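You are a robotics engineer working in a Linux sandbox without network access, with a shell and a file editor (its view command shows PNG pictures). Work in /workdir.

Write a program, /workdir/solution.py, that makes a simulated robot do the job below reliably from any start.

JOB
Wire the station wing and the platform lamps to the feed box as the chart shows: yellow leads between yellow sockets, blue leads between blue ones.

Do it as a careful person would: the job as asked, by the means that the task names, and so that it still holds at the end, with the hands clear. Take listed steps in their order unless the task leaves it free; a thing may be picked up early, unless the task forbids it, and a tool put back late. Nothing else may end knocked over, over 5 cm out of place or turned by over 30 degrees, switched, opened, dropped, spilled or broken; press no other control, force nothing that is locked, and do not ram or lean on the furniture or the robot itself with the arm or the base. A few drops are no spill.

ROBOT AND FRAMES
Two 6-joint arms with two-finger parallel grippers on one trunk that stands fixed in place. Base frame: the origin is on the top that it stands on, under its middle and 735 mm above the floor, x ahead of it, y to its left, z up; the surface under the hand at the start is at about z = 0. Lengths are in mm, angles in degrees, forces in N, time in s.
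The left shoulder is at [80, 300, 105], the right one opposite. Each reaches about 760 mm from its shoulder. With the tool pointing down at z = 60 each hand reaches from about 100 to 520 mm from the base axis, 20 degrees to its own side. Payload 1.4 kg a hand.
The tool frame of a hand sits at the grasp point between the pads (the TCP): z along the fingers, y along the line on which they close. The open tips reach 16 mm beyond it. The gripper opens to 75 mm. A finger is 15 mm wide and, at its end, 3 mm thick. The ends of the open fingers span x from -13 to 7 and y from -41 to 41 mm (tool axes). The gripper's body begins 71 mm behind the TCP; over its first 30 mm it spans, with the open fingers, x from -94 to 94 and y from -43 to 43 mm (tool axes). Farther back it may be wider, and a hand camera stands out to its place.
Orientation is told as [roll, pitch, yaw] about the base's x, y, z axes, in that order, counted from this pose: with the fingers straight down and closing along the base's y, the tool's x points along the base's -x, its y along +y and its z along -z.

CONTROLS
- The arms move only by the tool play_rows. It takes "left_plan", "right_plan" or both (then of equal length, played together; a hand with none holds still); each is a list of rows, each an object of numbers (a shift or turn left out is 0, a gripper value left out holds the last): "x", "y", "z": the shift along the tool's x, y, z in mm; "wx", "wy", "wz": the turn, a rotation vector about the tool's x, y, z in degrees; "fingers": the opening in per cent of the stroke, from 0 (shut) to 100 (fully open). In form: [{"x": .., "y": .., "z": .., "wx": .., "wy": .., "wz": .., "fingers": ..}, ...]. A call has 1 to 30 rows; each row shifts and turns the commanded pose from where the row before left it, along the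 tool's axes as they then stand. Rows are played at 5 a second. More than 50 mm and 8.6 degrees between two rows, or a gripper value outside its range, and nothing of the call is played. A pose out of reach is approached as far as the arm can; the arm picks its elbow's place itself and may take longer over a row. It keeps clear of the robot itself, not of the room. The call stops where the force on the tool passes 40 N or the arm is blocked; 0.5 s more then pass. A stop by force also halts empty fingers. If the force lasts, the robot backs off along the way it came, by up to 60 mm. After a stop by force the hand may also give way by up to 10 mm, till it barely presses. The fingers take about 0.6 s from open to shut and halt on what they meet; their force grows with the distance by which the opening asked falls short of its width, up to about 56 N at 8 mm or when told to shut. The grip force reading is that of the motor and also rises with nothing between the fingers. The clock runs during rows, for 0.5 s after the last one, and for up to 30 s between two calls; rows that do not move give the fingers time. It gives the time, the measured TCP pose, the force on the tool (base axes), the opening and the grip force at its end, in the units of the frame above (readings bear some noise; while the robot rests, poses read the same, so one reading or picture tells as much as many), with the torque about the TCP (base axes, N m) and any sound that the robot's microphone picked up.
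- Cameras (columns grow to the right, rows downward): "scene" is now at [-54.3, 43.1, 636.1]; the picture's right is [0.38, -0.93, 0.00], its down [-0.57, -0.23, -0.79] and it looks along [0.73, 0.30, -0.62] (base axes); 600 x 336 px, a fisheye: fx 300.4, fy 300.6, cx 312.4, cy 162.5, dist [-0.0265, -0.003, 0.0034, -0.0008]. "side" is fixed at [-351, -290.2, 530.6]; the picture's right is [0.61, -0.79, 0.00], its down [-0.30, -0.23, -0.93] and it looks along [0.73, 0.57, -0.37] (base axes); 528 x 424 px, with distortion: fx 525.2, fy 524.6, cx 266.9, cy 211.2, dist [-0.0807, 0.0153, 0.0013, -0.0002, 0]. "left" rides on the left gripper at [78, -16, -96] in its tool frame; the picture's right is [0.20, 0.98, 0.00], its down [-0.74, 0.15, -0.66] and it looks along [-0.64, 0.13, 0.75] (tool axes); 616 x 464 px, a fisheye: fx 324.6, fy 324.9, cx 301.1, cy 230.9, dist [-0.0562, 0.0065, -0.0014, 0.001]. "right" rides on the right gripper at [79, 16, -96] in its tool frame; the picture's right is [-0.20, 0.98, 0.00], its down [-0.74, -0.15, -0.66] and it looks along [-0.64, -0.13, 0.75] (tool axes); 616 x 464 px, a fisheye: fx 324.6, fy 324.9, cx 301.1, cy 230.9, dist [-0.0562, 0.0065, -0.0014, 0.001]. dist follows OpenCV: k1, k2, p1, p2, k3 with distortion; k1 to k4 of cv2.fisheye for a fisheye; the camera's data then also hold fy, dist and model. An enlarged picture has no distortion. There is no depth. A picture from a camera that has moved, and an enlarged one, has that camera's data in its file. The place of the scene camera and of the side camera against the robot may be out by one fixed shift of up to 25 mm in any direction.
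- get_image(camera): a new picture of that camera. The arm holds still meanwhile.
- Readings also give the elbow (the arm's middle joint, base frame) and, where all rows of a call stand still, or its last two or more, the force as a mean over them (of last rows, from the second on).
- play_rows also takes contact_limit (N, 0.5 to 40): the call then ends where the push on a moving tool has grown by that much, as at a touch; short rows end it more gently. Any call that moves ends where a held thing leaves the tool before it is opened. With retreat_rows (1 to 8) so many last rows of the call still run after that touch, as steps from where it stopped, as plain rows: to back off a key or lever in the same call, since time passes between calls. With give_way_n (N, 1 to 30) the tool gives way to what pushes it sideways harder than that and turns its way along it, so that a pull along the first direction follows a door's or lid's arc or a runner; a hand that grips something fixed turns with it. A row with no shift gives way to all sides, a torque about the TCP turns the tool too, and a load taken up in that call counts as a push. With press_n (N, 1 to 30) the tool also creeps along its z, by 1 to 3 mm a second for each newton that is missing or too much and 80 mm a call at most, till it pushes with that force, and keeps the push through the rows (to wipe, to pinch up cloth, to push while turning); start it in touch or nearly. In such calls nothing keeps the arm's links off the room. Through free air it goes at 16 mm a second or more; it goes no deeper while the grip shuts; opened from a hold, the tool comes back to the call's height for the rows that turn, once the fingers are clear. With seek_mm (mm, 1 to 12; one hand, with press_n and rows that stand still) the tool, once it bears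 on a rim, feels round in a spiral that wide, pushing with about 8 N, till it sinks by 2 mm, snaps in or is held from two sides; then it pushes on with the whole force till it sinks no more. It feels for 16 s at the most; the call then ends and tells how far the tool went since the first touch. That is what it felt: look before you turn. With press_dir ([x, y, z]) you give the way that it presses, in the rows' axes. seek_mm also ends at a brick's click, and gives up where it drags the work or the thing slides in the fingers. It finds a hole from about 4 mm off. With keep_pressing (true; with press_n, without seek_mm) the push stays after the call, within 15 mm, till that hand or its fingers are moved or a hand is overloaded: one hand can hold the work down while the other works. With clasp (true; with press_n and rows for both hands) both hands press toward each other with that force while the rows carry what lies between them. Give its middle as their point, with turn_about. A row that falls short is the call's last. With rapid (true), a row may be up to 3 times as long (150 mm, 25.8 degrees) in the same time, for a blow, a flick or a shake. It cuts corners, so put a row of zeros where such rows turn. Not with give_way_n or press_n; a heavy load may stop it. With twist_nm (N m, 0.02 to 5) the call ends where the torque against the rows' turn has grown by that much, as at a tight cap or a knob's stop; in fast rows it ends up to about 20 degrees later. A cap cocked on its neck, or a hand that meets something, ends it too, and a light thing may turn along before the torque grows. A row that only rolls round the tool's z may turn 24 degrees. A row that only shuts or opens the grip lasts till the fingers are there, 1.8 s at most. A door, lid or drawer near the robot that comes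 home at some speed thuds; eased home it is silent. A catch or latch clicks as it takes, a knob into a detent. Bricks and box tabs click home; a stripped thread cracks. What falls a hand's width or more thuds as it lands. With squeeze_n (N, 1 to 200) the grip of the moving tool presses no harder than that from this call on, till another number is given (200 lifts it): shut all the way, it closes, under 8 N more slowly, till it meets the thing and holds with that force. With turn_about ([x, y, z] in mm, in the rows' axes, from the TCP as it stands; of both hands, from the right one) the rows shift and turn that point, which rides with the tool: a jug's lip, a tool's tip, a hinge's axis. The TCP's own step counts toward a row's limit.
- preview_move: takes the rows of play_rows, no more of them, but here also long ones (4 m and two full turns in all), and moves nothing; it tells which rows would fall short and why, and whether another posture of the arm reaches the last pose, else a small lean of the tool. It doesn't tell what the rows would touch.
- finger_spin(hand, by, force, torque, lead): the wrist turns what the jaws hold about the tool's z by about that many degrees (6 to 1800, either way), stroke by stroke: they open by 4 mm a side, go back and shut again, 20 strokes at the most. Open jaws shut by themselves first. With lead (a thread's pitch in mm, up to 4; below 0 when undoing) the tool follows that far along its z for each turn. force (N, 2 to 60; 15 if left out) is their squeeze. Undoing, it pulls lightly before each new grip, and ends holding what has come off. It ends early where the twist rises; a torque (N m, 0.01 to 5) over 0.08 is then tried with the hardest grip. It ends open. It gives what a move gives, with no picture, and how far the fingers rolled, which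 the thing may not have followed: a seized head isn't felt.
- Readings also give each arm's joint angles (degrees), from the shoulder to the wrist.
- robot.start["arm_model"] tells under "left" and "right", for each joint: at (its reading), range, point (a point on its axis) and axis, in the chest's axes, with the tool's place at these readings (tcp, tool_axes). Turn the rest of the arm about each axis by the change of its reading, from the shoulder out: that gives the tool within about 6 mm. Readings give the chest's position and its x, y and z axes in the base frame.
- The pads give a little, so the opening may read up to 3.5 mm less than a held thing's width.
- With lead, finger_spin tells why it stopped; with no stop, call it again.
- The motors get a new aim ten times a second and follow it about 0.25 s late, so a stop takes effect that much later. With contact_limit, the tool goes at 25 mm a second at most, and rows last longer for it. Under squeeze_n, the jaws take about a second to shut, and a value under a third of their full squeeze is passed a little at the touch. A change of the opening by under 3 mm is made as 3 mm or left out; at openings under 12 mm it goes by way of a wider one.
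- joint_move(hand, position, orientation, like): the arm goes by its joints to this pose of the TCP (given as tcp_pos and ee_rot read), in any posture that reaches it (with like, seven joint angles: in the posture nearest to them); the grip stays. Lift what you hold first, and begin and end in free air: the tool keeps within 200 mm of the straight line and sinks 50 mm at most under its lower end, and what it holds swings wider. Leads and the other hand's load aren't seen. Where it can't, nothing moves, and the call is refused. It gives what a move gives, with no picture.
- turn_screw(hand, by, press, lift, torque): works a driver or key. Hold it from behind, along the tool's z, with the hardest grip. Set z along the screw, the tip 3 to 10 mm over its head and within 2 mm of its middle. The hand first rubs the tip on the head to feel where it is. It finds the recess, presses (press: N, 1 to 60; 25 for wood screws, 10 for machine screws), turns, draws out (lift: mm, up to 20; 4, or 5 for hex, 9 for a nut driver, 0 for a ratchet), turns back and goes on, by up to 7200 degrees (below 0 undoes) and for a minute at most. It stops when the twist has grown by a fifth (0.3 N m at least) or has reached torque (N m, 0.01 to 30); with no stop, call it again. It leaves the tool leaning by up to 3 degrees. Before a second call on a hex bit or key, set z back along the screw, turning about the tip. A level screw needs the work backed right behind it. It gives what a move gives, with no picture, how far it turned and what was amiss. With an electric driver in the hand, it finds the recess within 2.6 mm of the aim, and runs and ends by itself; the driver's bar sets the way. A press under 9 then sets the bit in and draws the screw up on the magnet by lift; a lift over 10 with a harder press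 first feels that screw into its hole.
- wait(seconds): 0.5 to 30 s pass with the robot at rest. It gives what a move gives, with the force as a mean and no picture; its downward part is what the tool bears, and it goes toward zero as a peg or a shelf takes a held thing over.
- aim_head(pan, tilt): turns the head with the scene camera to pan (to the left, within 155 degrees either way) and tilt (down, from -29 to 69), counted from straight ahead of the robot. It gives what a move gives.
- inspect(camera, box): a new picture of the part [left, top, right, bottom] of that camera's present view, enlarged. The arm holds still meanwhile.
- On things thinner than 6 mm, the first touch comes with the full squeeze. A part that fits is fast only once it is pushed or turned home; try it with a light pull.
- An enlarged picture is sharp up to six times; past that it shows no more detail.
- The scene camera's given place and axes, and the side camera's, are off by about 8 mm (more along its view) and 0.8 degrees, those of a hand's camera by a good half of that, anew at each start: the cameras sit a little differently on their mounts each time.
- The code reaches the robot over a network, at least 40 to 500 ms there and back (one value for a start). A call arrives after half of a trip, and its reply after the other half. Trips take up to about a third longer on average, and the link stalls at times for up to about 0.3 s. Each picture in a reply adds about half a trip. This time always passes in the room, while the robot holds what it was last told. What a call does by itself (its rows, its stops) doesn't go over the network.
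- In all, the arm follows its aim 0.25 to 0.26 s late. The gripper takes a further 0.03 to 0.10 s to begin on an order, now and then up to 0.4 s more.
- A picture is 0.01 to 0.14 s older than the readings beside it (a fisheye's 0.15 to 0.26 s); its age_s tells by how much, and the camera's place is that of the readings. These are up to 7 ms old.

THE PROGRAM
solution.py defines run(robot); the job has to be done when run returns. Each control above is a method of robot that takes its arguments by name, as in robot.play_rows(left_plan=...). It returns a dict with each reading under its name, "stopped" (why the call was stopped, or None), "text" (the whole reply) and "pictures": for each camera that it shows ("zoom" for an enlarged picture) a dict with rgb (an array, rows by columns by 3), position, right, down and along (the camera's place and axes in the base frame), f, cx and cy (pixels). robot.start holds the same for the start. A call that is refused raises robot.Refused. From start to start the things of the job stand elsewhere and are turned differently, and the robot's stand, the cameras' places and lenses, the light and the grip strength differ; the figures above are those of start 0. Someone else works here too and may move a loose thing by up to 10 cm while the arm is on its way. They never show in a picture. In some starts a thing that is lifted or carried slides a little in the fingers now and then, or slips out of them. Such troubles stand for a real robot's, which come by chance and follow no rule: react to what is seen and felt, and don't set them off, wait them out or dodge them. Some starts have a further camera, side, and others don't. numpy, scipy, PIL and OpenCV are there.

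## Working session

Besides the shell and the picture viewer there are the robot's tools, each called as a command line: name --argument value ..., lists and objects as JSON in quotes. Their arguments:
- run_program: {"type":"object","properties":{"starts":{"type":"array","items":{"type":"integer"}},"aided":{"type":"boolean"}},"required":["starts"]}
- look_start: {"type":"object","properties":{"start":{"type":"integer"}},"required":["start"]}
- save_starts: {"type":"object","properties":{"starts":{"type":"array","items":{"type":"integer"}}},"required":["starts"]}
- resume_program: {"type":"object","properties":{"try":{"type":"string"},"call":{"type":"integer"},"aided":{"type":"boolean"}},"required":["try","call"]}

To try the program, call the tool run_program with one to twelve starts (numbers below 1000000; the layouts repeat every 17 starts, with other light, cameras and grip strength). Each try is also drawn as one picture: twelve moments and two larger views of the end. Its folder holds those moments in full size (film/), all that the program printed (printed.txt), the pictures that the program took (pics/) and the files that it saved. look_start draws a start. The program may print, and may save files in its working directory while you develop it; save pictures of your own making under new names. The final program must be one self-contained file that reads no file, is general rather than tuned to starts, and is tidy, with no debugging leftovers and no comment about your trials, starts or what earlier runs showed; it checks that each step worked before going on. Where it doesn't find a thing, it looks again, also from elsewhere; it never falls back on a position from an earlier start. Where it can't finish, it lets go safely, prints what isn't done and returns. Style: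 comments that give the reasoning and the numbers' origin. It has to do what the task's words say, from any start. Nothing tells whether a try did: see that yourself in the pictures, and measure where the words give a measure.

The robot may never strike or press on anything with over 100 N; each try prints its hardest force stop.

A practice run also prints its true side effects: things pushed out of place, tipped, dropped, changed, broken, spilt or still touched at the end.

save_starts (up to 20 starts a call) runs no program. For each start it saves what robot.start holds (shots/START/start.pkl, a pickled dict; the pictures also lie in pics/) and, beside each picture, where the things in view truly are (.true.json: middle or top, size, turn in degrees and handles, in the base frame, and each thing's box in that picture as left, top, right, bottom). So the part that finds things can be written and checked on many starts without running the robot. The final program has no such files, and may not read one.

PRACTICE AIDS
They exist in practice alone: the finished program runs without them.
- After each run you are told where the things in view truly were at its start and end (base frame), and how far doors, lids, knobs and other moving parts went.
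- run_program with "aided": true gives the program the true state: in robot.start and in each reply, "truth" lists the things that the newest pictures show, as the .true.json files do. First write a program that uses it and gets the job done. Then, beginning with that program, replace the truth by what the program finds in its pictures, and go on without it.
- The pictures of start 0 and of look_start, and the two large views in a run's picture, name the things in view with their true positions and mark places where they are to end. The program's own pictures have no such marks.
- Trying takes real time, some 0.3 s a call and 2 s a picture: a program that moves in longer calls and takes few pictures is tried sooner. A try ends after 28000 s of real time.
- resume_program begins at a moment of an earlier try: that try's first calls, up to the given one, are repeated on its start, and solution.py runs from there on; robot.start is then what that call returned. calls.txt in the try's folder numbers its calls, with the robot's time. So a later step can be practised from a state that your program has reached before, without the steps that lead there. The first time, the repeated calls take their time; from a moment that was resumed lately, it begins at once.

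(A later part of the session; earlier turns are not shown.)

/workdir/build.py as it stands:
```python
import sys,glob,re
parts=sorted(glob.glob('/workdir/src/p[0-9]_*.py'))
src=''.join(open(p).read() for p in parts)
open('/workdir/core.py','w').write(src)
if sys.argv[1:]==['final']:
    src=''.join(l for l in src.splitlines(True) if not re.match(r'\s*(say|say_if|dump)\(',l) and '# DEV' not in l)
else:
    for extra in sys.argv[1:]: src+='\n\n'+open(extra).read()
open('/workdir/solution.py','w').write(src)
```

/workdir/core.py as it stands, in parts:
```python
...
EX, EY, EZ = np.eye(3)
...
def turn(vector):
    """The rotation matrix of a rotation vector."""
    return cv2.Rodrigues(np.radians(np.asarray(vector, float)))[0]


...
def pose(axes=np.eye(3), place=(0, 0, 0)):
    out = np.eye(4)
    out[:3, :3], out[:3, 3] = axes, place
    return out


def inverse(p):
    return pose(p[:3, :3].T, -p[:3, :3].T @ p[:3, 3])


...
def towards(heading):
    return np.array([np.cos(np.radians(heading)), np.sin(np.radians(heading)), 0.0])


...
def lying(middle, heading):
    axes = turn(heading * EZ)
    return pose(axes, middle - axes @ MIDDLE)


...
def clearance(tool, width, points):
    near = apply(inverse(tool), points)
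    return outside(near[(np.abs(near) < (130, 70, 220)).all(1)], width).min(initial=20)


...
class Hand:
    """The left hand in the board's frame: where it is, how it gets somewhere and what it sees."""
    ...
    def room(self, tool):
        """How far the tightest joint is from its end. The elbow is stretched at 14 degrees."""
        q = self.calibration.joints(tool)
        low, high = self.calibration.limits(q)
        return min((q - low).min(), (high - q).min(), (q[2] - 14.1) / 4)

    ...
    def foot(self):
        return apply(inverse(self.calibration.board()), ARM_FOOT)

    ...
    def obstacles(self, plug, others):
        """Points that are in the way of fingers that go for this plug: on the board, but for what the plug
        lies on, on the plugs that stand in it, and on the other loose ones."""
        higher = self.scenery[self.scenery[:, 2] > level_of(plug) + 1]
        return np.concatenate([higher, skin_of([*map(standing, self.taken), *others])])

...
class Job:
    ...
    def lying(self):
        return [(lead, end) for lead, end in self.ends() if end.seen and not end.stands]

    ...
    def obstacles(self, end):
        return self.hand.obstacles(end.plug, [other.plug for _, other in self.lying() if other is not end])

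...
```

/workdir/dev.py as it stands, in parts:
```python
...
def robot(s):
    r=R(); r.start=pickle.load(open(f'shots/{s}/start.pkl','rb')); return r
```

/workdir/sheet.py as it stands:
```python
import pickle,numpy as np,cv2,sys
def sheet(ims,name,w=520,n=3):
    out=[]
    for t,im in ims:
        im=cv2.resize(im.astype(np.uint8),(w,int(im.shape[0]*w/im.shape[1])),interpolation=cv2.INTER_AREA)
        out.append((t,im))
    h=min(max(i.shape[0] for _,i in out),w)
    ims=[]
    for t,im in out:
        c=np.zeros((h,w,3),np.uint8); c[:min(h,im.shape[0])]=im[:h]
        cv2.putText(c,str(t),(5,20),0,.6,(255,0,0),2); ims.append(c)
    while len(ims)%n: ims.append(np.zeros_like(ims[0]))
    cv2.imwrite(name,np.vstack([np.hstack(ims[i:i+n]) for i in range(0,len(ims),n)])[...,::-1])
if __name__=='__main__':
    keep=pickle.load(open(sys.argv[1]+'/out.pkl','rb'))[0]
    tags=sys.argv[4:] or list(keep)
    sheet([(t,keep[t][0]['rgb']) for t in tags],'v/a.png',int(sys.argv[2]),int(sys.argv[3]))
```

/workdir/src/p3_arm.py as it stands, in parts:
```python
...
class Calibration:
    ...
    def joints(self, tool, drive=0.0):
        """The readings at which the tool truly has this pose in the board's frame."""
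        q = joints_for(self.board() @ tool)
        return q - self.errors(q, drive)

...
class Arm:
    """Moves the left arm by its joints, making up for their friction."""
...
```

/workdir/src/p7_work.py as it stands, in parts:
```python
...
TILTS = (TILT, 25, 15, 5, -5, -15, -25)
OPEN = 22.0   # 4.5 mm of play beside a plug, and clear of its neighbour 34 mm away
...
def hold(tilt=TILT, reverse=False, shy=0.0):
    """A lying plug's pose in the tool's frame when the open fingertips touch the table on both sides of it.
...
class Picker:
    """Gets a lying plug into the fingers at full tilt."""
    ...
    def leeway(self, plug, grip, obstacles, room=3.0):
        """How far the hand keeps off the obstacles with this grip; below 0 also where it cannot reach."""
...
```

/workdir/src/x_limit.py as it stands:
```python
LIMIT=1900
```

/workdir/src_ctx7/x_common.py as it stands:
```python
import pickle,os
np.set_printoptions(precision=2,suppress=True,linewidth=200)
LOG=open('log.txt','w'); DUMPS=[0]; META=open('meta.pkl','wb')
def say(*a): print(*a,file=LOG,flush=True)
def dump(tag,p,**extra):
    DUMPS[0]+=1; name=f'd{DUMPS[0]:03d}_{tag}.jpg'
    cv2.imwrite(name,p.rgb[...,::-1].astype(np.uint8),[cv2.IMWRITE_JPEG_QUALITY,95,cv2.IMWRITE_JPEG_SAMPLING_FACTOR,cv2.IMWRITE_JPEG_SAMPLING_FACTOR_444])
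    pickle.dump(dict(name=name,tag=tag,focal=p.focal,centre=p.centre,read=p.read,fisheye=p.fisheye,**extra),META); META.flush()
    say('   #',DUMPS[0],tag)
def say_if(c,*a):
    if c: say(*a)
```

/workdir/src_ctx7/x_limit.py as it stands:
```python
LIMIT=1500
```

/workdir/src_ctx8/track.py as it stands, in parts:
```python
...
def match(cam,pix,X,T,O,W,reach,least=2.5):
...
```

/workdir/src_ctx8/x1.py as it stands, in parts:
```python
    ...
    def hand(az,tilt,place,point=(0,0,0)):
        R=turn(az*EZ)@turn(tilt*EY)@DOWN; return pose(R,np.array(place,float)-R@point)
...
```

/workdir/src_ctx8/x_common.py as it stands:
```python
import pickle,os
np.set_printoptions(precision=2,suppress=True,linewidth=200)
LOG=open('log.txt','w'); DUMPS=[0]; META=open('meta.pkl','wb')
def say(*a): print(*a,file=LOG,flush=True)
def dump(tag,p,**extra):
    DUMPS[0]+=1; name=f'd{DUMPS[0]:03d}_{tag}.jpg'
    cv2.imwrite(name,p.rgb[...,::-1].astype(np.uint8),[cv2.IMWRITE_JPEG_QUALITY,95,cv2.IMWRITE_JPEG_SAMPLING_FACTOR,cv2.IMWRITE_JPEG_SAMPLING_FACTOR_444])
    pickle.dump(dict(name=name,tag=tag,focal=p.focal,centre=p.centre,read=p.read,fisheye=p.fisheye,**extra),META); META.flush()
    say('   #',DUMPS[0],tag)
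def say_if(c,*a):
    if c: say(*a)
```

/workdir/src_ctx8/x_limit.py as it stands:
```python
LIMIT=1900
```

View /workdir/runs/024_start113/film.png

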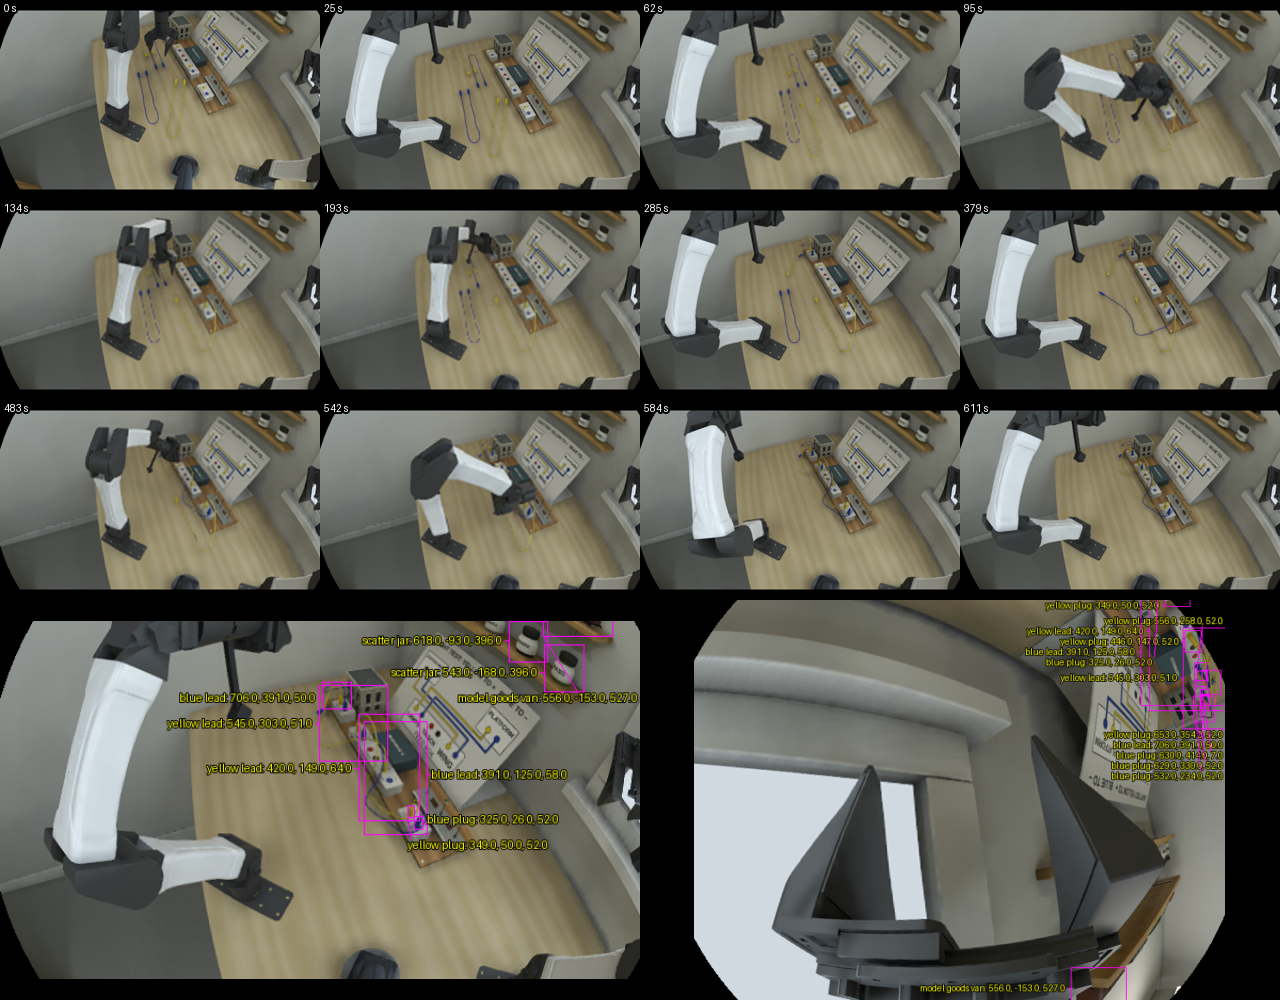

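```bash
cd /workdir && grep -n "PLUG\|survey blue\|# .* survey\|option\|INSERTED" runs/024_start113/log.txt | sed -n 14,75p | cut -c1-150; cat ds.py; cat src/p6_survey.py
```

```text
38:  survey blue [0.59 0.11] [1.03 0.98 0.52 0.52] [-206.   -19.     5.6] -100
44:    option yellow PLATFORM [-168. -102.    5.] 103 60 7.0 (34.0, False, 0) 20.0
45:PLUG yellow PLATFORM [-168. -102.    5.] 103 (34.0, False, 0) 20.0 61.6
87:  INSERTED True 13.9 120.6
88:   # 19 survey
89:  survey blue [0.98 0.51] [1.88 1.59 1.31 0.96] [-241.     7.     5.6] 80
90:  survey blue [0.97 0.49] [1.82 1.48 1.25 0.96] [-201.     3.     5.6] 80
91:  survey blue [0.95 0.52] [1.77 1.59 1.33 1.08] [-107.    20.     5.6] -100
92:  survey blue [0.94 0.53] [1.8  1.61 1.33 1.12] [-146.    23.     5.6] -100
93:  survey blue [0.59 0.11] [0.99 1.   0.47 0.49] [-206.   -19.     5.6] -100
98:    option blue STATION WING [-106.   21.    6.] -95 64 15.0 (15, False, 0) 18.4
99:PLUG blue STATION WING [-106.   21.    6.] -95 (15, False, 0) 18.4 124.2
145:  INSERTED True 14.1 201.7
146:   # 32 survey
147:  survey blue [0.98 0.51] [1.84 1.51 1.28 0.91] [-241.     7.     5.6] 80
148:  survey blue [0.97 0.49] [1.8  1.49 1.24 0.95] [-201.     3.     5.6] 80
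149:  survey blue [0.96 0.53] [1.84 1.58 1.38 1.08] [-145.    23.     5.6] -90
150:  survey blue [0.59 0.1 ] [1.04 0.98 0.52 0.47] [-206.   -19.     5.6] -100
155:    option yellow STATION WING [-129.  133.    6.] -79 76 67.0 (5, False, 0) 18.4
156:PLUG yellow STATION WING [-129.  133.    6.] -79 (5, False, 0) 18.4 205.5
202:  INSERTED True 14.1 280.6
203:   # 46 survey
204:  survey blue [0.98 0.51] [1.86 1.59 1.28 0.99] [-241.     7.     5.6] 80
205:  survey blue [0.97 0.47] [1.66 1.52 1.13 0.89] [-56.  261.    5.6] -160
206:  survey blue [0.97 0.49] [1.82 1.49 1.26 0.96] [-201.     3.     5.6] 80
207:  survey blue [0.59 0.04] [0.97 1.07 0.45 0.44] [-35.  268.    5.6] 10
211:    option blue WING [-56. 259.   6.] -157 41 inf None -99
212:    option blue PLATFORM [-202.    0.    5.] 84 120 62.0 (5, True, 0) 18.5
213:PLUG blue PLATFORM [-202.    0.    5.] 84 (5, True, 0) 18.5 284.4
229:   # 52 survey
230:  survey blue [0.98 0.51] [1.83 1.58 1.26 0.96] [-241.     7.     5.6] 80
231:  survey blue [0.97 0.48] [1.8  1.56 1.16 1.  ] [-171.   -36.     5.6] 100
232:  survey blue [0.97 0.47] [1.65 1.54 1.16 1.1 ] [-56.  261.    5.6] -160
233:  survey blue [0.61 0.15] [1.07 0.97 0.62 0.53] [-168.   -58.     5.6] -80
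237:    option blue WING [-56. 259.   6.] -157 41 inf None -99
238:    option blue PLATFORM [-171.  -39.    5.] 104 116 8.0 (34.0, False, 0) 20.0
239:PLUG blue PLATFORM [-171.  -39.    5.] 104 (34.0, False, 0) 20.0 324.9
271:  INSERTED True 13.7 375.2
272:   # 63 survey
273:  survey blue [0.99 0.48] [1.9  1.59 1.18 0.88] [-238.     3.     5.6] 120
274:  survey blue [0.97 0.47] [1.65 1.51 1.12 0.88] [-56.  261.    5.6] -160
275:  survey blue [0.59 0.04] [0.97 1.03 0.39 0.42] [-35.  268.    5.6] 10
279:    option blue WING [-55. 259.   6.] -157 41 inf None -99
280:    option yellow WING [-172.  120.    6.] -120 391 17.0 (5, False, 0) 20.0
281:PLUG yellow WING [-172.  120.    6.] -120 (5, False, 0) 20.0 378.8
327:  INSERTED True 14.0 450.9
328:   # 77 survey
329:  survey blue [0.99 0.48] [1.89 1.56 1.22 0.94] [-238.     3.     5.6] 120
330:  survey blue [0.97 0.47] [1.67 1.55 1.16 0.91] [-56.  261.    5.6] -160
331:  survey blue [0.59 0.15] [0.97 0.9  0.57 0.52] [-227.   -17.     5.6] -60
334:    option blue WING [-55. 259.   6.] -157 41 inf None -99
335:    option blue LAMPS [-237.    1.    6.] 124 511 6.0 (34.0, False, 0) 20.0
336:PLUG blue LAMPS [-237.    1.    6.] 124 (34.0, False, 0) 20.0 454.6
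372:  INSERTED True 13.7 510.5
373:   # 89 survey
375:  survey blue [0.89 0.38] [1.46 1.3  0.85 0.87] [-60.  255.    5.6] -130
376:  survey blue [0.54 0.2 ] [1.1  0.93 0.68 0.67] [ 46.  307.    5.6] -140
379:    option blue WING [-57. 259.   6.] -149 41 inf None -99
380:    option yellow LAMPS [-93. -93.   5.] 85 562 7.0 (34.0, False, 0) 20.0
381:PLUG yellow LAMPS [-93. -93.   5.] 85 (34.0, False, 0) 20.0 514.0
423:  INSERTED True 13.8 575.5
424:   # 102 survey
import sys,glob,cv2
from sheet import sheet
# ds.py RUNNO W N start:id ...
run,w,n=sys.argv[1],int(sys.argv[2]),int(sys.argv[3]); ims=[]
for a in sys.argv[4:]:
    s,ids=a.split(':')
    for i in ids.split(','):
        for f in sorted(glob.glob(f'runs/{run}_start{s}/d{int(i):03d}_*.jpg')): ims.append((s+' '+f.split('/')[-1][1:-4],cv2.imread(f)[...,::-1]))
sheet(ims,'v/a.png',w,n)


# ---------------------------------------------------------------- the view from the head

class Survey:
    """Finds the board and the loose plugs with the head's camera while the arm is parked."""

    AREA = (-450, -520), (135, 520)  # all that the arm can reach

    def __init__(self, robot):
        self.robot = robot
        self.board = self.camera = self.wide = self.top = None
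        self.views, self.close = [], []

    def picture(self):
        return Picture(self.robot.get_image(camera="scene")["pictures"]["scene"])

    def zoom(self, box):
        return Picture(self.robot.inspect(camera="scene", box=box)["pictures"]["zoom"])

    def enlarged(self, points):
        return self.zoom(self.wide.box(self.camera, points))

    def find_board(self):
        for pan, tilt in ((25, 52), (55, 45), (-5, 45), (25, 35), (85, 45), (-35, 45)):
            self.robot.aim_head(pan=pan, tilt=tilt)
            self.robot.wait(seconds=0.5)
            wide = self.wide = self.picture()
            for guess in board_guesses(wide):
                self.camera, _, share, count = track_board([wide], inverse(guess) @ wide.read, (6, 4, 3, 3))
                # On the board itself three quarters of the edges fit, elsewhere less than half.
                if share > 0.6 and count > 300:
                    close = [self.enlarged([(-30, y - 110, 0), (30, y + 110, TOP)]) for y in (-170, 0, 170)]
                    self.camera = track_board(close, self.camera, (8, 5, 3, 3))[0]
                    seen = wide.read @ inverse(self.camera)
                    self.board = pose(turn(heading_of(seen[:3, 0]) * EZ), seen[:3, 3] * (1, 1, 0))
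                    return True
        return False

    def look(self):
        """Takes the pictures for what follows. Cords show only if the work area is enlarged, in four parts."""
        self.wide, self.close = self.picture(), []
        left, top, right, bottom = self.wide.box(self.camera, list(product((-280, 60), (-340, 340), [0])))
        x, y = (left + right) // 2, (top + bottom) // 2
        self.views = [self.zoom([a, b, c, d]) for (a, c), (b, d)
                      in product(((left, x + 2), (x - 2, right)), ((top, y + 2), (y - 2, bottom)))] + [self.wide]
        self.top = TopView(self.views, self.camera, *self.AREA)
        dump('survey', self.enlarged([(-250, -330, 0), (-250, 330, 0), (60, -330, 100), (60, 330, 100)]), camera=self.camera)

    def showing(self, pictures, point, border):
        return next((p for p in pictures if p.shows(p.pixels(self.camera, point), border)), None)

    def filled(self, socket, colour):
        """How much of the space over a socket has this colour: nearly all if a plug stands there, over a third if
        a cord then hides it, and up to a half for a cord alone. Lower than 10 mm, the socket's ring would count."""
        across = unit(np.cross(self.camera[:3, 3] - socket, EZ))
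        points = np.array([[socket + a * across + z * EZ for a in range(-3, 4)] for z in range(10, 25)])
        picture = self.showing(self.views, socket + 17 * EZ, 20) or self.wide
        share = strength_of(hue_of(picture.sample(picture.pixels(self.camera, points))) - self.top.table_hue, colour).mean()
        say_if(share < 0.8, '  STANDS', socket[1], round(share, 2))
        return share

    def plugs(self, colour, count, level, taken):
        """The `count` things at this level that look most like lying plugs of this colour, apart from the plugs in
        the `taken` sockets. Each has its pose and a mark: over 1.5 for a plug in full view, up to 1.2 for cords."""
        top = TopView(self.views, self.camera, *self.AREA, level) if level else self.top
        eye, upright = self.camera[:3, 3], np.reshape([socket + z * EZ for socket in taken for z in range(0, 40, 4)], (-1, 3))
        free = (match for match in top.plugs(colour, 0.5)
                if (np.linalg.norm(np.cross(upright - eye, unit(apply(match[0], MIDDLE) - eye)), axis=1) > 8).all())
        for plug, *scores in islice(free, count):
            middle, heading, fits = apply(plug, MIDDLE), heading_of(plug[:3, 0]), []
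            if not self.showing(self.close, middle, 80):
                self.close.append(self.enlarged([middle]))
            picture = self.showing(self.close, middle, 80) or self.close[-1]
            for (by, score), roll in product(zip((0, 180), scores), (0, 30)):
                start = lying(middle, heading + by) @ pose(turn(roll * EX))
                fit, share = fit_plug(picture, self.camera, start, colour, (3, 3, 10, 5, 5, 1))
                fits.append((flat(fit), score + share))
            say('  survey', colour, np.round(scores, 2), np.round([f[1] for f in fits], 2), middle, round(heading))
            yield max(fits, key=lambda fit: fit[1])
```

```bash
cd /workdir && ls runs/024_start113 | sed -n 32,48p | tr '\n' ' '; python3 ds.py 024 800 2 113:32,46,39,40
```

```text
d031_held.jpg d032_survey.jpg d033_find.jpg d034_lying.jpg d035_lying.jpg d036_lying.jpg d037_held.jpg d038_held.jpg d039_aim.jpg d040_held.jpg d041_held.jpg d042_held.jpg d043_held.jpg d044_held.jpg d045_held.jpg d046_survey.jpg d047_find.jpg 
```

View /workdir/v/a.png

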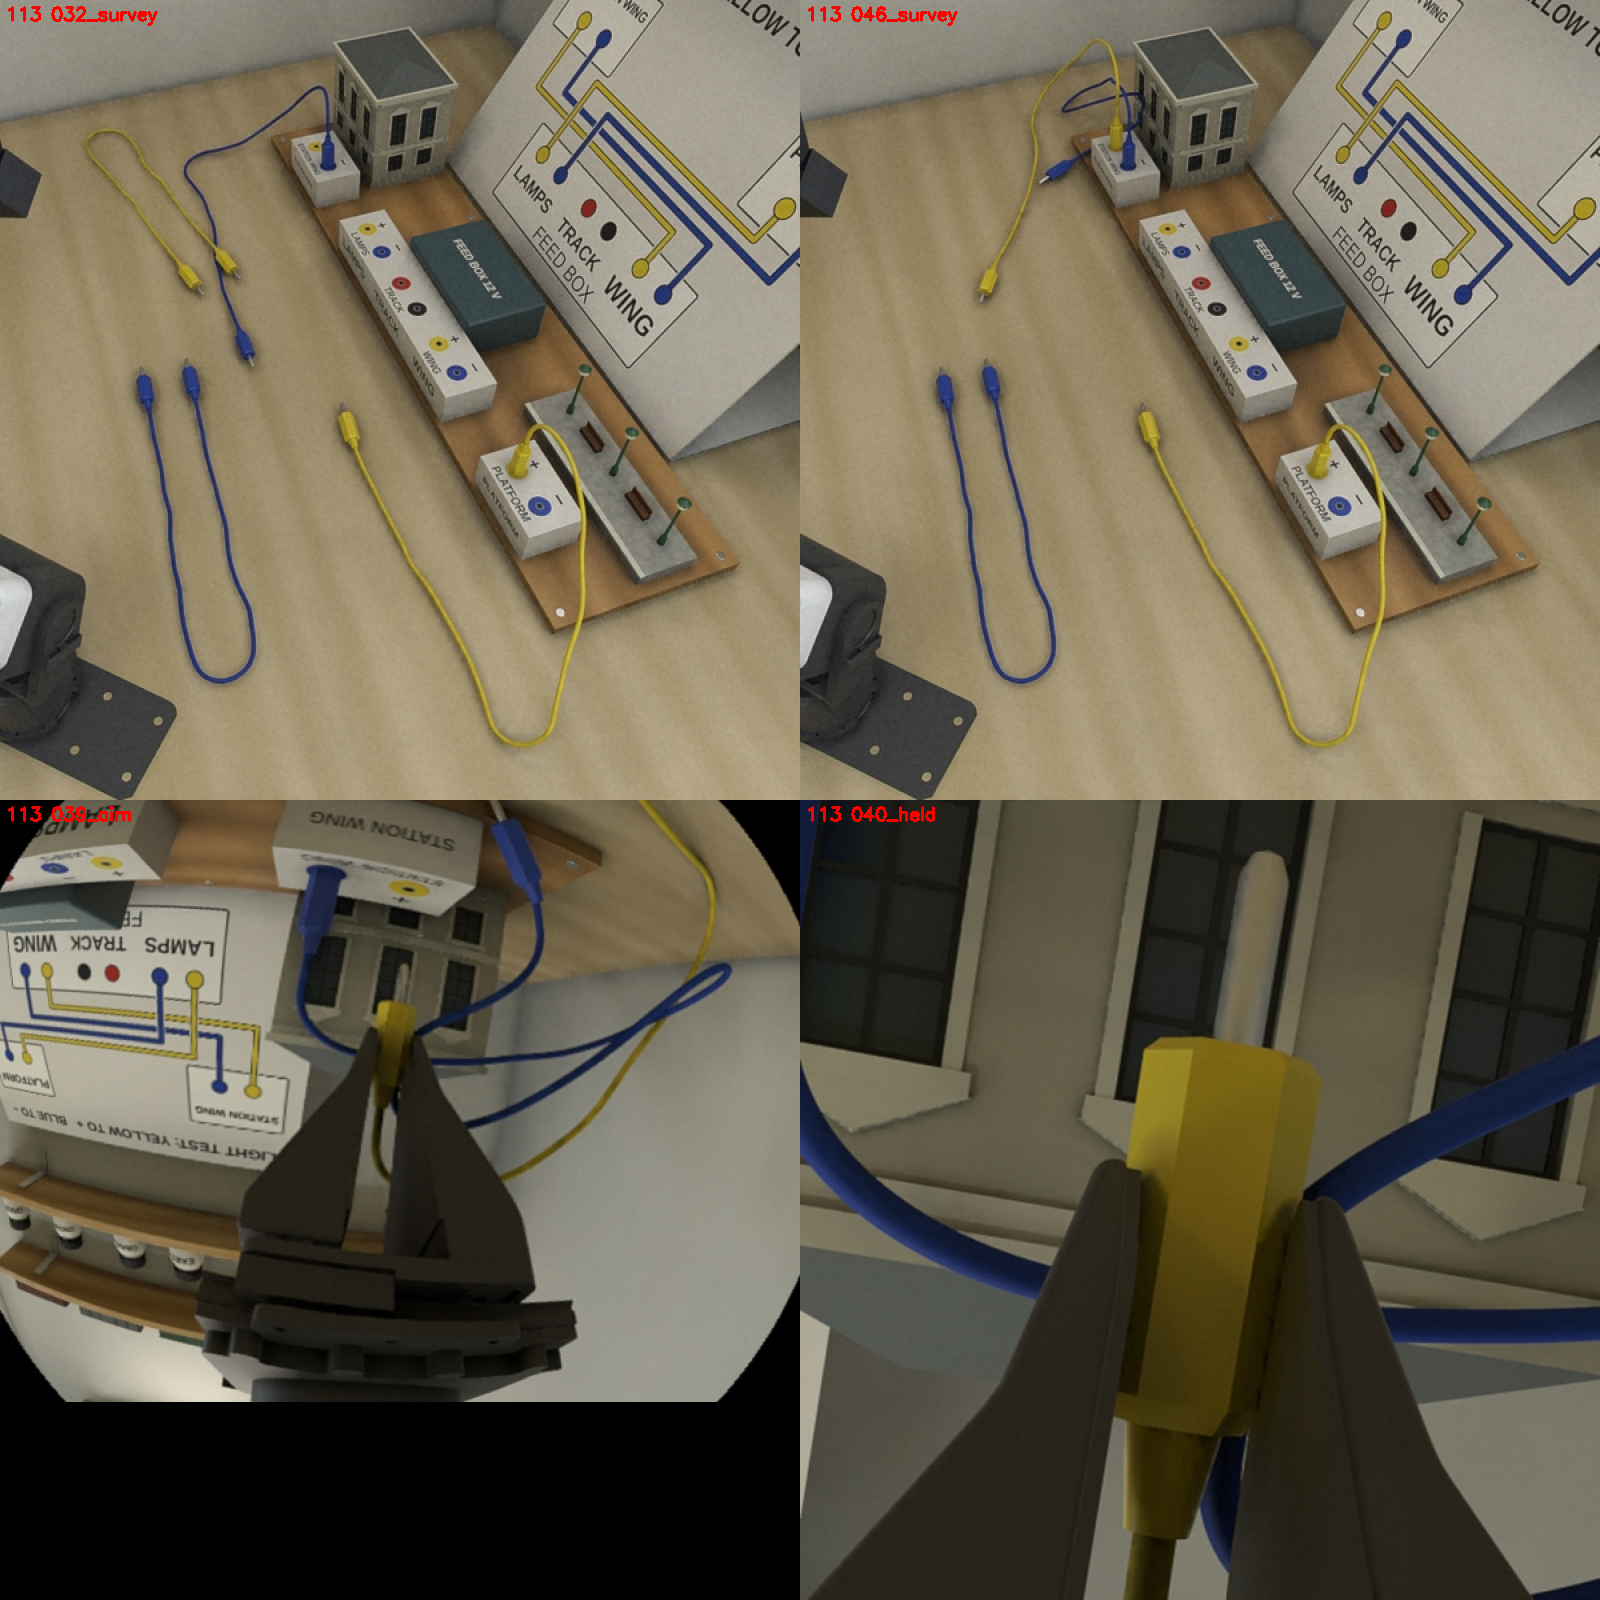

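```bash
cd /workdir && cat src/p4_plug.py; cat brief.py
```

```text
# ---------------------------------------------------------------- the plugs
# A plug's frame: the origin at the shoulder where the pin leaves the body, x towards the tip.
# Lying on the table it rests on a flat of its six-sided body, with z up.

PIN, AXIS_HEIGHT = 14.0, 5.6
MIDDLE = np.array([-13.5, 0.0, 0.0])  # of the body
BODY = ((0.0, 5.4), (-1.0, 6.43), (-25.0, 6.43), (-27.0, 4.93))  # x and the radius of the corners there
RELIEF = ((-27.0, 3.5), (-35.0, 2.3))
# Mixes of red, green and blue that are lower on a plug than on the table, the chart or a finger.
OUTSIDE = {"blue": np.array([1.0, 0.0, -0.6]), "yellow": np.array([0.0, -0.5, 1.0])}


def lying(middle, heading):
    axes = turn(heading * EZ)
    return pose(axes, middle - axes @ MIDDLE)


def flat(plug):
    return lying(apply(plug, MIDDLE), heading_of(plug[:3, 0]))


def level_of(plug):
    """The height of the surface that a plug lies on."""
    return min(LEVELS, key=lambda level: abs(level + AXIS_HEIGHT - apply(plug, MIDDLE)[2]))


def plug_edges(eye, colour):
    """The outline and the creases of a plug's body, and the outline of its relief, as seen from `eye`."""
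    corners = np.array([[(x, r * np.cos(a), r * np.sin(a)) for a in np.radians(np.arange(0, 360, 60))]
                        for x, r in BODY])
    following = np.roll(corners, -1, 1)
    sides = unit(np.cross(corners[1:] - corners[:-1], following[:-1] - corners[:-1]))
    normals = np.concatenate([np.tile(EX, (1, 6, 1)), sides, np.tile(-EX, (1, 6, 1))])
    rows = []

    def add(a, b, first, second, count):
        facing = sum(normal @ unit(eye - a) > 0.03 for normal in (first, second))
        if facing:
            rows.extend(edge_line(a, b, *((first + second, OUTSIDE[colour]) if facing == 1 else (0 * EX, (1, 1, 1))), count))

    for k in range(6):
        add(corners[1, k], corners[2, k], normals[2, k], normals[2, k - 1], 24)
        for ring in range(4):
            add(corners[ring, k], following[ring, k], normals[ring, k], normals[ring + 1, k], 6)
    across = unit(np.cross(EX, eye))
    for out in (across, -across):
        (x0, r0), (x1, r1) = RELIEF
        rows += edge_line(x0 * EX + r0 * out, x1 * EX + r1 * out, out, OUTSIDE[colour], 9)[2:]
    return Edges(rows)


def fit_plug(picture, camera, plug, colour, spread, clear=None, near=False):
    """Fits a plug's edges, starting from the pose `plug`, which is `near` if it is less than a millimetre out.
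    `spread` bounds its turns and shifts along its own axes; clear(points) tells which points are not hidden.
    Gives the pose and the share of the edges that fit."""
    def edges_from(eye, creases):
        edges = plug_edges(eye, colour)
        keep = edges.out.any(1) | creases
        return edges.part(keep if clear is None else keep & clear(apply(plug, edges.points)))

    def placed(x):
        return plug @ pose(place=MIDDLE) @ pose(turn(x[:3]), x[3:]) @ pose(place=-MIDDLE)

    # The creases lie close together and mislead from afar, so the outline comes first.
    mm = picture.focal[0] / np.linalg.norm(plug[:3, 3] - camera[:3, 3])
    for creases, reaches in ((False, (5 * mm, 4 * mm, 2 * mm, mm)), (True, (0.7 * mm, 0.4 * mm, 3, 3)))[near:]:
        x, _, share, _ = fit_edges([picture], lambda eye: edges_from(eye, creases),
                                   lambda x: inverse(placed(x)) @ camera, spread, [max(int(r), 3) for r in reaches])
        plug = placed(x)
    return plug, share


def strength_of(hue, colour):
    """How surely, from 0 to 1, a hue, counted from the table's, is this colour."""
    return np.clip((hue - 0.38 if colour == "yellow" else -hue - 0.45) / 0.3, 0, 1).astype(np.float32)


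class TopView:
    """A map of what lies on the table, or at another level, with one cell to the mm. It is made from
    pictures of one camera, the sharpest first, and holds for each colour how surely a cell has it."""

    def __init__(self, pictures, camera, low, high, level=0.0):
        x, y = np.meshgrid(np.arange(low[0], high[0]), np.arange(low[1], high[1]))
        self.points = np.stack([x, y, np.full(x.shape, level + AXIS_HEIGHT)], -1)
        seen, hue = np.zeros(x.shape, bool), np.zeros(x.shape, np.float32)
        for picture in pictures:
            pixels = picture.pixels(camera, self.points)
            new = picture.shows(pixels) & ~seen
            hue[new] = hue_of(picture.sample(pixels, cv2.GaussianBlur(picture.rgb, (0, 0), 0.8)))[new]
            seen |= new
        on_table = seen & ((x < EDGE) | (np.abs(y) > END))
        self.table_hue = np.median(hue[on_table]) if on_table.any() else np.median(hue)
        self.colour = {colour: seen * strength_of(hue - self.table_hue, colour) for colour in OUTSIDE}
        self.cells = {colour: self.points[(strength > 0.5) & on_table] - 2 * EZ for colour, strength in self.colour.items()}
        # A plug may lean on an edge, with its middle a little beyond what bears it.
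        self.at_level = np.any([abs(height_under(self.points, BOARD, margin) - level) < 1 for margin in (-5, 5)], 0)

    def clutter(self, tool, own, colour, margin=3):
        """The area (mm^2) of cords and plugs that fingers at this pose would come down on or sweep up,
        not counting the plug of this colour that lies at `own` and the start of its cord."""
        area = 0
        for kind, points in self.cells.items():
            points = points[np.abs(points - tool[:3, 3]).max(1) < 60]
            local = apply(inverse(own), points)
            foreign = (np.abs(local[:, 1]) > 8.5) | (local[:, 0] > 3) | (local[:, 0] < -55) | (kind != colour)
            points = apply(inverse(tool), points[foreign])
            points[:, 1] = np.maximum(np.abs(points[:, 1]) - OPEN / 2, 0)
            area += (outside(points, 0) < margin).sum()
        return area

    def plugs(self, colour, least):
        """What looks like lying plugs of this colour, best first: the pose, how well a plug's shape matches
        there (0.9 or more for a plug in full view, up to 0.75 for cords), and how well it would if turned round."""
        grid = np.stack(np.meshgrid(*[np.arange(-26, 27)] * 2), -1)
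        parts = ((1.0, -26, -1, 0, 5), (0.35, -37, -28, 0, 2.2),                     # body and relief
                 (-0.5, -26, 0, 9.5, 13), (-0.5, 1.5, 8, 0, 6), (-0.25, -39, -32, 6, 9))  # bare around them
        scores = []
        for heading in range(0, 360, 10):
            along = grid @ towards(heading)[:2] + MIDDLE[0]
            across = np.abs(grid @ towards(heading + 90)[:2])
            masks = [(w, (along > a) & (along < b) & (across >= c) & (across < d)) for w, a, b, c, d in parts]
            kernel = sum(w * mask / mask.sum() for w, mask in masks) / 1.35
            scores.append(cv2.filter2D(self.colour[colour], -1, kernel.astype(np.float32)))
        best, which = np.max(scores, 0) * self.at_level, np.argmax(scores, 0)
        while best.max() > least:
            cell = np.unravel_index(best.argmax(), best.shape)
            heading = 10 * which[cell]
            yield lying(self.points[cell], heading), best[cell], scores[which[cell] - 18][cell]
            ends = [np.round(cell[::-1] + k * towards(heading)[:2]).astype(int).tolist() for k in (-14, 14)]
            cv2.line(best, *ends, 0, 15)
import sys,re
for d in sys.argv[1:]:
    print('==',d); out=[]
    for l in open(d+'/log.txt'):
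        s=re.sub(r'\s+',' ',l.strip()).replace('. ',' ').replace('.]',']').replace('[ ','[')
        if s.startswith('PLUG'):
            w=s.split(' ',2); out.append(w[1][0]+' '+re.sub(r'STATION WING','STAT',w[2]).replace('PLATFORM','PLAT').replace('False','F').replace('True','REV').replace('34.0','34'))
        elif not out: continue
        elif s.startswith('FINAL'): out.append(s)
        elif s.startswith('HEARD') and 'snap' not in s: out[-1]+=' |'+s[:50]
        elif s.startswith(('CLEAR','TURN','REGRIP','NUDGE','TROUBLE','STOPPED','SOCKET','INSERTED','SEAT','NOTE','MISSED','STANDS')):
            if s.startswith('NOTE anchored'): s='anch'
            if s.startswith('STOPPED'): s='STOP '+s.split('): ')[-1][4:16]
            out[-1]+=' |'+s.replace('TROUBLE the','!').replace('SOCKET','S').replace('INSERTED','IN').replace('REGRIP at','RG').replace('NOTE ','').replace('True','T').replace('False','F')[:8 if s.startswith('NUDGE') else 36]
    print('\n'.join(out))
```

```bash
cd /workdir && cat > clut.py <<'EOF'
import sys,re,glob
import numpy as np
rows=[]
for d in sys.argv[1:]:
    L=open(d+'/log.txt').read().split('\n'); opts=[]; sv=None
    for i,l in enumerate(L):
        m=re.match(r'\s+# (\d+) survey',l)
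        if m: opts=[]; sv=int(m.group(1))
        m=re.match(r'\s+option (\w+) (.*?) (\[.*?\]) (-?\d+) (-?\d+) (\S+) (\(.*\)|None) (\S+)',l)
        if m: opts.append(m.groups())
        m=re.match(r'PLUG (\w+) (.*?) (\[.*?\]) (-?\d+) (\(.*\)) (\S+)',l)
        if m:
            o=[o for o in opts if o[0]==m.group(1) and o[1]==m.group(2)]
            if not o: continue
            o=o[0]; t,r,s=eval(o[6]); lee=float(o[7])
            base=(60 if r else 0 if t==34 else 15)+abs(t-15)/5+4*abs(s)+6*max(4-lee,0)**1.5
            nxt=[]
            for k in L[i+1:]:
                if 'survey' in k: break
                if re.match(r'\s*(TROUBLE|INSERTED|TURN|CLEAR|NUDGE)',k): nxt.append(k.strip()[:28])
                if k.startswith('  grip'): nxt.append(k.split()[1])
            rows.append((round(float(o[5])-base),d[5:].replace('_start',':'),sv,m.group(1)[0],m.group(2)[:4],o[2],o[6],nxt))
r=np.array([x[0] for x in rows]); print(len(r),[(t,int((r>t).sum())) for t in (5,10,20,30,50,80)])
for x in sorted(rows,reverse=True):
    if x[0]>15: print(*x)
EOF
python3 clut.py runs/023_start* runs/024_start* | cut -c1-190
```

```text
295 [(5, 49), (10, 41), (20, 38), (30, 19), (50, 11), (80, 7)]
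120 024:117 115 b STAT [-46. 113.   6.] (-5, False, 2) ['11.8', '11.8', 'INSERTED True 14.2 919.9']
110 024:114 190 y LAMP [-31. 189.   6.] (-25, False, 2) ['NUDGE 20 [-23.43 189.34   0.', 'TROUBLE the plug is not clea']
106 024:117 6 b PLAT [-39. -52.   5.] (15, False, -2) ['NUDGE 12 [-27.44 -51.8    0.']
106 023:100 18 b PLAT [-39. -52.   5.] (15, False, -2) ['NUDGE 12 [-27.52 -51.64   0.']
104 023:89 118 b WING [-35.  46.   6.] (-25, False, 2) ['NUDGE 20 [-25.42  45.75   0.', 'TROUBLE the hand met somethi']
90 024:117 78 b STAT [-57. 118.   6.] (-15, False, 0) ['0.0', 'TROUBLE the plug is not in t']
90 024:114 196 y LAMP [-31. 179.  14.] (-25, False, 2) ['TROUBLE the plug is not clea']
78 024:120 60 b STAT [-60.  36.   6.] (-25, False, -2) ['NUDGE 20 [-56.88  51.55   0.']
63 023:101 102 b WING [-53.  88.   6.] (-25, False, -2) ['11.1', '0.0', 'TROUBLE the plug is not in t']
60 024:117 48 b STAT [-58. 119.   6.] (-15, False, 0) ['0.0', 'TROUBLE the plug is not in t']
51 023:96 31 y STAT [-129.  134.    6.] (-5, False, 0) ['11.2', '11.5', 'INSERTED True 14.2 267.6']
50 024:113 32 y STAT [-129.  133.    6.] (5, False, 0) ['11.5', '11.5', 'INSERTED True 14.1 280.6']
50 024:103 20 b STAT [-57.  36.   6.] (-25, False, -2) ['NUDGE 15 [-56.81  51.09   0.']
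48 024:111 101 b WING [-95. 109.   5.] (-25, False, -2) ['10.9', '11.5', 'TROUBLE the plug does not si']
44 024:117 166 y WING [-277.  156.    6.] (-15, False, 0) ['11.8', '11.0', 'TROUBLE the way to the socke']
36 024:117 138 b LAMP [-146.  -76.    5.] (-15, False, -2) ['11.8', '11.9', 'INSERTED True 13.7 1086.0']
33 024:103 87 y WING [-259.  189.    5.] (5, False, 0) ['9.9', '0.0', 'TROUBLE the plug is not in t']
32 024:114 133 b LAMP [-133.    1.    5.] (34.0, False, 0) ['0.0', 'TROUBLE the plug is not in t']
32 024:111 221 b STAT [-101.  108.    5.] (-5, False, 0) ['0.0', 'TROUBLE the plug is not in t']
30 024:117 173 y WING [-215.   61.    6.] (-15, False, 0) ['11.8', '11.9', 'TROUBLE the plug has slid in']
30 024:117 131 y WING [-207.   94.    6.] (-15, False, 0) ['11.8', '12.1', 'TROUBLE the plug does not si']
30 024:117 103 b WING [-92. 131.   6.] (-15, False, 0) ['11.8', '12.0', 'INSERTED True 13.7 829.2']
30 024:117 98 y WING [-207.   93.    6.] (5, False, 0) ['0.0', 'TROUBLE the plug is not in t']
30 024:117 11 b STAT [-55. 117.   6.] (-15, False, 0) ['0.0', 'TROUBLE the plug is not in t']
30 024:114 176 y LAMP [-82. -72.   5.] (-25, False, 0) ['0.0', 'TROUBLE the plug is not in t']
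30 024:114 158 b LAMP [-132.   42.    5.] (-5, False, 0) ['0.0', 'TROUBLE the plug is not in t']
30 024:114 153 b LAMP [-132.   42.    5.] (15, False, 0) ['0.0', 'TROUBLE the plug is not in t']
30 024:114 147 b LAMP [-135.    3.    5.] (15, False, 0) ['10.6', '0.0', 'TROUBLE the plug is not in t']
30 024:114 140 y LAMP [-83. -73.   5.] (-5, False, 0) ['0.0', 'TROUBLE the plug is not in t']
30 024:114 118 y LAMP [-81. -73.   5.] (15, False, 0) ['0.0', 'TROUBLE the plug is not in t']
30 024:111 242 b WING [-94. -21.   6.] (-5, False, 0) ['0.0', 'TROUBLE the plug is not in t']
30 024:111 234 b WING [-94. -21.   5.] (15, False, 0) ['0.0', 'TROUBLE the plug is not in t']
30 024:111 227 b STAT [-101.  108.    5.] (-25, False, 0) ['0.0', 'TROUBLE the plug is not in t']
28 023:94 113 b WING [-78. 109.   5.] (-25, False, -2) ['11.2', '11.5', 'INSERTED True 14.0 734.2']
28 023:101 97 b WING [-59.  87.   6.] (34.0, True, 2) ['1.1', 'TROUBLE the plug is not in t']
27 023:98 36 y PLAT [ -63. -102.    5.] (-25, False, 2) ['NUDGE 15 [ -58.93 -122.51   ']
25 024:115 33 y PLAT [ -65. -101.    5.] (-25, False, 2) ['NUDGE 15 [ -59.17 -123.     ']
22 023:86 164 y LAMP [-72. -79.   5.] (-25, False, -2) ['11.2', '11.2', 'TROUBLE the plug does not si']
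20 024:111 188 b STAT [-108.  108.    6.] (-25, False, 0) ['10.6', '0.0', 'TROUBLE the plug is not in t']
16 023:100 97 y WING [-275.  157.    5.] (15, False, 0) ['9.1', '9.0', 'TROUBLE the plug does not si']
```

```bash
cd /workdir && cat dev.py; grep -n "^board\|^cal" -A1 runs/024_start113/log.txt | head -5
```

```text
import core
core.say=lambda *a:None; core.say_if=lambda *a:None; core.dump=lambda *a,**k:None
from core import *
import pickle
np.set_printoptions(precision=2,suppress=True,linewidth=200)
class R: pass
def robot(s):
    r=R(); r.start=pickle.load(open(f'shots/{s}/start.pkl','rb')); return r
1:board [491.23 191.05   0.  ] -45.32175824783456
2-  look 0 [ 0.4  1.7 -1.6  0.9  5.3  6.4] 0.95 434
--
6:cal [  0.06  -0.34   0.43   1.42   0.87  -1.54   0.     0.02   0.04   0.47   0.41   0.     0.16   0.05   0.01   0.19   0.2    0.18   0.2   -0.44  -0.01  -0.52   1.14  -2.53  -0.31  -0.12   0.26 -10.2
7-   2.13  -0.59]
```

```bash
cd /workdir && python3 build.py src/x_common.py src/x_limit.py && cat > reach.py <<'EOF'
from dev import *
r=robot(0); arm=Arm(r); hand=Hand(r,arm,pose(turn(-45.3*EZ),(481,193,0))); pk=Picker(hand)
plug=lying(np.array([-56,261,5.6]),-157)
obs=hand.obstacles(plug,[])
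for t in (34,25,15,5,-5,-15,-25,-35,-45):
    for rev in (False,True):
        tool=plug@inverse(hold(t,rev)); print(t,rev,hand.calibration.joints(tool).round(0),round(hand.room(tool),1),round(clearance(tool,OPEN,obs),1))
# share of headings without a grip, by radius
for rad in (100,130,160,200,300,400,450,500,530,560,590,620):
    out=[]
    for tilts in (TILTS,(*TILTS,-35),(*TILTS,-35,-45)):
        n=0
        for h in range(0,360,10):
            p=lying(hand.foot()*(1,1,0)+rad*towards(70)+(0,0,5.6),h)
            n+=any(pk.leeway(p,hold(t,rev),np.zeros((0,3)))>0 for t in tilts for rev in (False,True))
        out.append(n)
    print(rad,out)
EOF
python3 reach.py
```

```text
34 False [ -5.  82.  14. 115. 105. -23.] -26.5 -21.1
34 True [-21.  44.  81.  28.  67. 142.] -24.2 13.3
25 False [ -6.  80.  14. 108. 102. -26.] -20.1 -17.9
25 True [-19.  48.  68.  43.  74. 141.] -23.3 13.9
15 False [ -7.  78.  14. 101.  97. -29.] -13.1 -5.5
15 True [-17.  56.  49.  62.  80. 142.] -23.5 15.4
5 False [ -9.  76.  14.  94.  93. -31.] -6.1 -8.9
5 True [-15.  73.  14.  88.  87. 143.] -24.7 15.5
-5 False [-10.  74.  14.  87.  87. -32.] -0.1 0.3
-5 True [-13.  73.  14.  96.  93. 145.] -26.6 9.1
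-15 False [-12.  73.  14.  80.  82. -33.] -0.1 2.6
-15 True [-11.  74.  14. 104.  98. 147.] -29.2 8.3
-25 False [-14.  73.  14.  72.  76. -33.] -0.1 7.2
-25 True [-10.  76.  14. 112. 103. 150.] -32.5 4.2
-35 False [-16.  55.  51.  44.  69. -33.] 9.2 12.4
-35 True [ -8.  78.  14. 119. 107. 154.] -36.2 -1.8
-45 False [-18.  46.  71.  24.  63. -31.] 14.2 15.8
-45 True [ -7.  80.  14. 127. 110. 158.] -40.4 -2.9
100 [36, 36, 36]
130 [36, 36, 36]
160 [36, 36, 36]
200 [36, 36, 36]
300 [36, 36, 36]
400 [36, 36, 36]
450 [36, 36, 36]
500 [36, 36, 36]
530 [30, 30, 30]
560 [18, 26, 26]
590 [4, 22, 26]
620 [0, 6, 18]
```

```bash
cd /workdir && python3 brief.py runs/024_start104 | cut -c1-200; grep -n "INSERTED\|# .* aim\|# .* survey\|SEAT\|# .* seat" runs/024_start104/log.txt | head -30;  python3 brief.py runs/024_start111 | grep -n "S 94.95" | cut -c1-200;  grep -n "INSERTED\|# .* aim\|SOCKET" runs/024_start111/log.txt | head -30
```

```text
== runs/024_start104
y PLAT [-70 -80 5] 88 (34, F, 0) 8.5 24.3 |S -197.8 0 |IN T 14.0 78.3 |STANDS -197.8 0.73
b STAT [-74 51 6] -102 (5, F, 0) 14.5 81.9 |RG [-170 -100 6] -102 |S 197.8 0 |IN T 12.9 170.1 |STANDS -197.8 0.73 |SEAT 197.8 12.9 26 45 |STOP force on the |SEATED F 12.9 233.6 |anch |STANDS -197.8 0.
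b PLAT [-158 -160 6] 66 (15, F, 0) 18.5 296.6 |RG [-150 -120 6] 86 |S -231.8 0 |IN T 13.9 368.7 |STANDS -197.8 0.69
y STAT [-161 53 6] -96 (5, F, 0) 3.7 372.5 |RG [-210 -40 6] -96 |S 231.8 5 |IN T 14.0 441.5 |STANDS -197.8 0.7
y WING [-212 54 6] -122 (15, F, 0) 20.0 445.3 |RG [-170 20 6] -72 |S -60.95 40 |IN T 13.9 523.7 |STANDS -197.8 0.7
b WING [-131 52 6] -70 (15, F, 0) 20.0 527.1 |RG [-130 20 6] -70 |S -94.95 40 |IN T 13.3 595.0 |STANDS -197.8 0.69
b LAMPS [-199 -140 5] 113 (34, F, 0) 20.0 598.5 |S 60.95 0 |IN T 13.8 655.5 |STANDS -197.8 0.69
y LAMPS [-110 -79 5] 92 (34, F, 0) 20.0 659.0 |S 94.95 0 |IN T 13.6 714.4 |STANDS -231.8 0.41 |STANDS -197.8 0.69 |search 1 |STANDS -231.8 0.41 |STANDS -197.8 0.69 |search 2 |STANDS -231.8 0.41 |STAND
FINAL [('Sb', 12.9), ('Wb', 13.3), ('Lb', 13.8), ('Pb', 13.9), ('Sy', 14.0), ('Wy', 13.9), ('Ly', 13.6), ('Py', 14.0)]
8:   # 1 survey
37:   # 7 aim
60:  INSERTED True 14.0 78.3
61:   # 14 survey
96:   # 21 aim
129:  INSERTED True 12.9 170.1
130:   # 30 survey
140:  SEAT 197.8 12.9 26 45
143:   # 31 seat
146:   # 32 seat
149:   # 33 seat
152:   # 34 seat
155:   # 35 seat
199:  SEATED False 12.9 233.6
201:   # 46 survey
211:  SEAT 197.8 12.9 26 45
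214:   # 47 seat
217:   # 48 seat
261:  SEATED False 12.9 292.2
263:   # 59 survey
294:   # 65 aim
319:  INSERTED True 13.9 368.7
320:   # 73 survey
353:   # 80 aim
376:  INSERTED True 14.0 441.5
377:   # 87 survey
409:   # 94 aim
440:  INSERTED True 13.9 523.7
441:   # 103 survey
472:   # 110 aim
20:y LAMPS [-82 -109 6] 98 (34, F, -2) 3.4 1209.1 |S 94.95 0 |IN T 12.6 1285.3 |STANDS -94.95 0.0 |STANDS -231.8 0.78 |STANDS -197.8 0.75 |SEAT 94.95 12.6 26 0 |STOP force on the |SEATED F 12.6 1341.0
96:  SOCKET -197.8 0
98:   # 18 aim
123:  INSERTED True 14.0 197.1
210:  SOCKET -231.8 0
212:   # 41 aim
231:  INSERTED True 13.9 356.4
262:  SOCKET 231.8 0
264:   # 53 aim
285:  INSERTED True 13.5 438.8
444:  SOCKET -60.95 40
446:   # 94 aim
467:  INSERTED True 14.0 788.2
617:  SOCKET 60.95 0
619:   # 133 aim
648:  INSERTED True 13.7 1136.8
681:  SOCKET -94.95 40
709:  SOCKET 94.95 0
711:   # 154 aim
744:  INSERTED True 12.6 1285.3
```

```bash
cd /workdir && python3 ds.py 024 530 3 104:14,21,30,31 111:149,154; ls runs/024_start111 | sed -n 146,166p | tr '\n' ' '
```

```text
d145_lying.jpg d146_lying.jpg d147_held.jpg d148_held.jpg d149_survey.jpg d150_find.jpg d151_lying.jpg d152_lying.jpg d153_held.jpg d154_aim.jpg d155_held.jpg d156_held.jpg d157_held.jpg d158_held.jpg d159_held.jpg d160_held.jpg d161_held.jpg d162_held.jpg d163_survey.jpg d164_seat.jpg d165_seat.jpg 
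```

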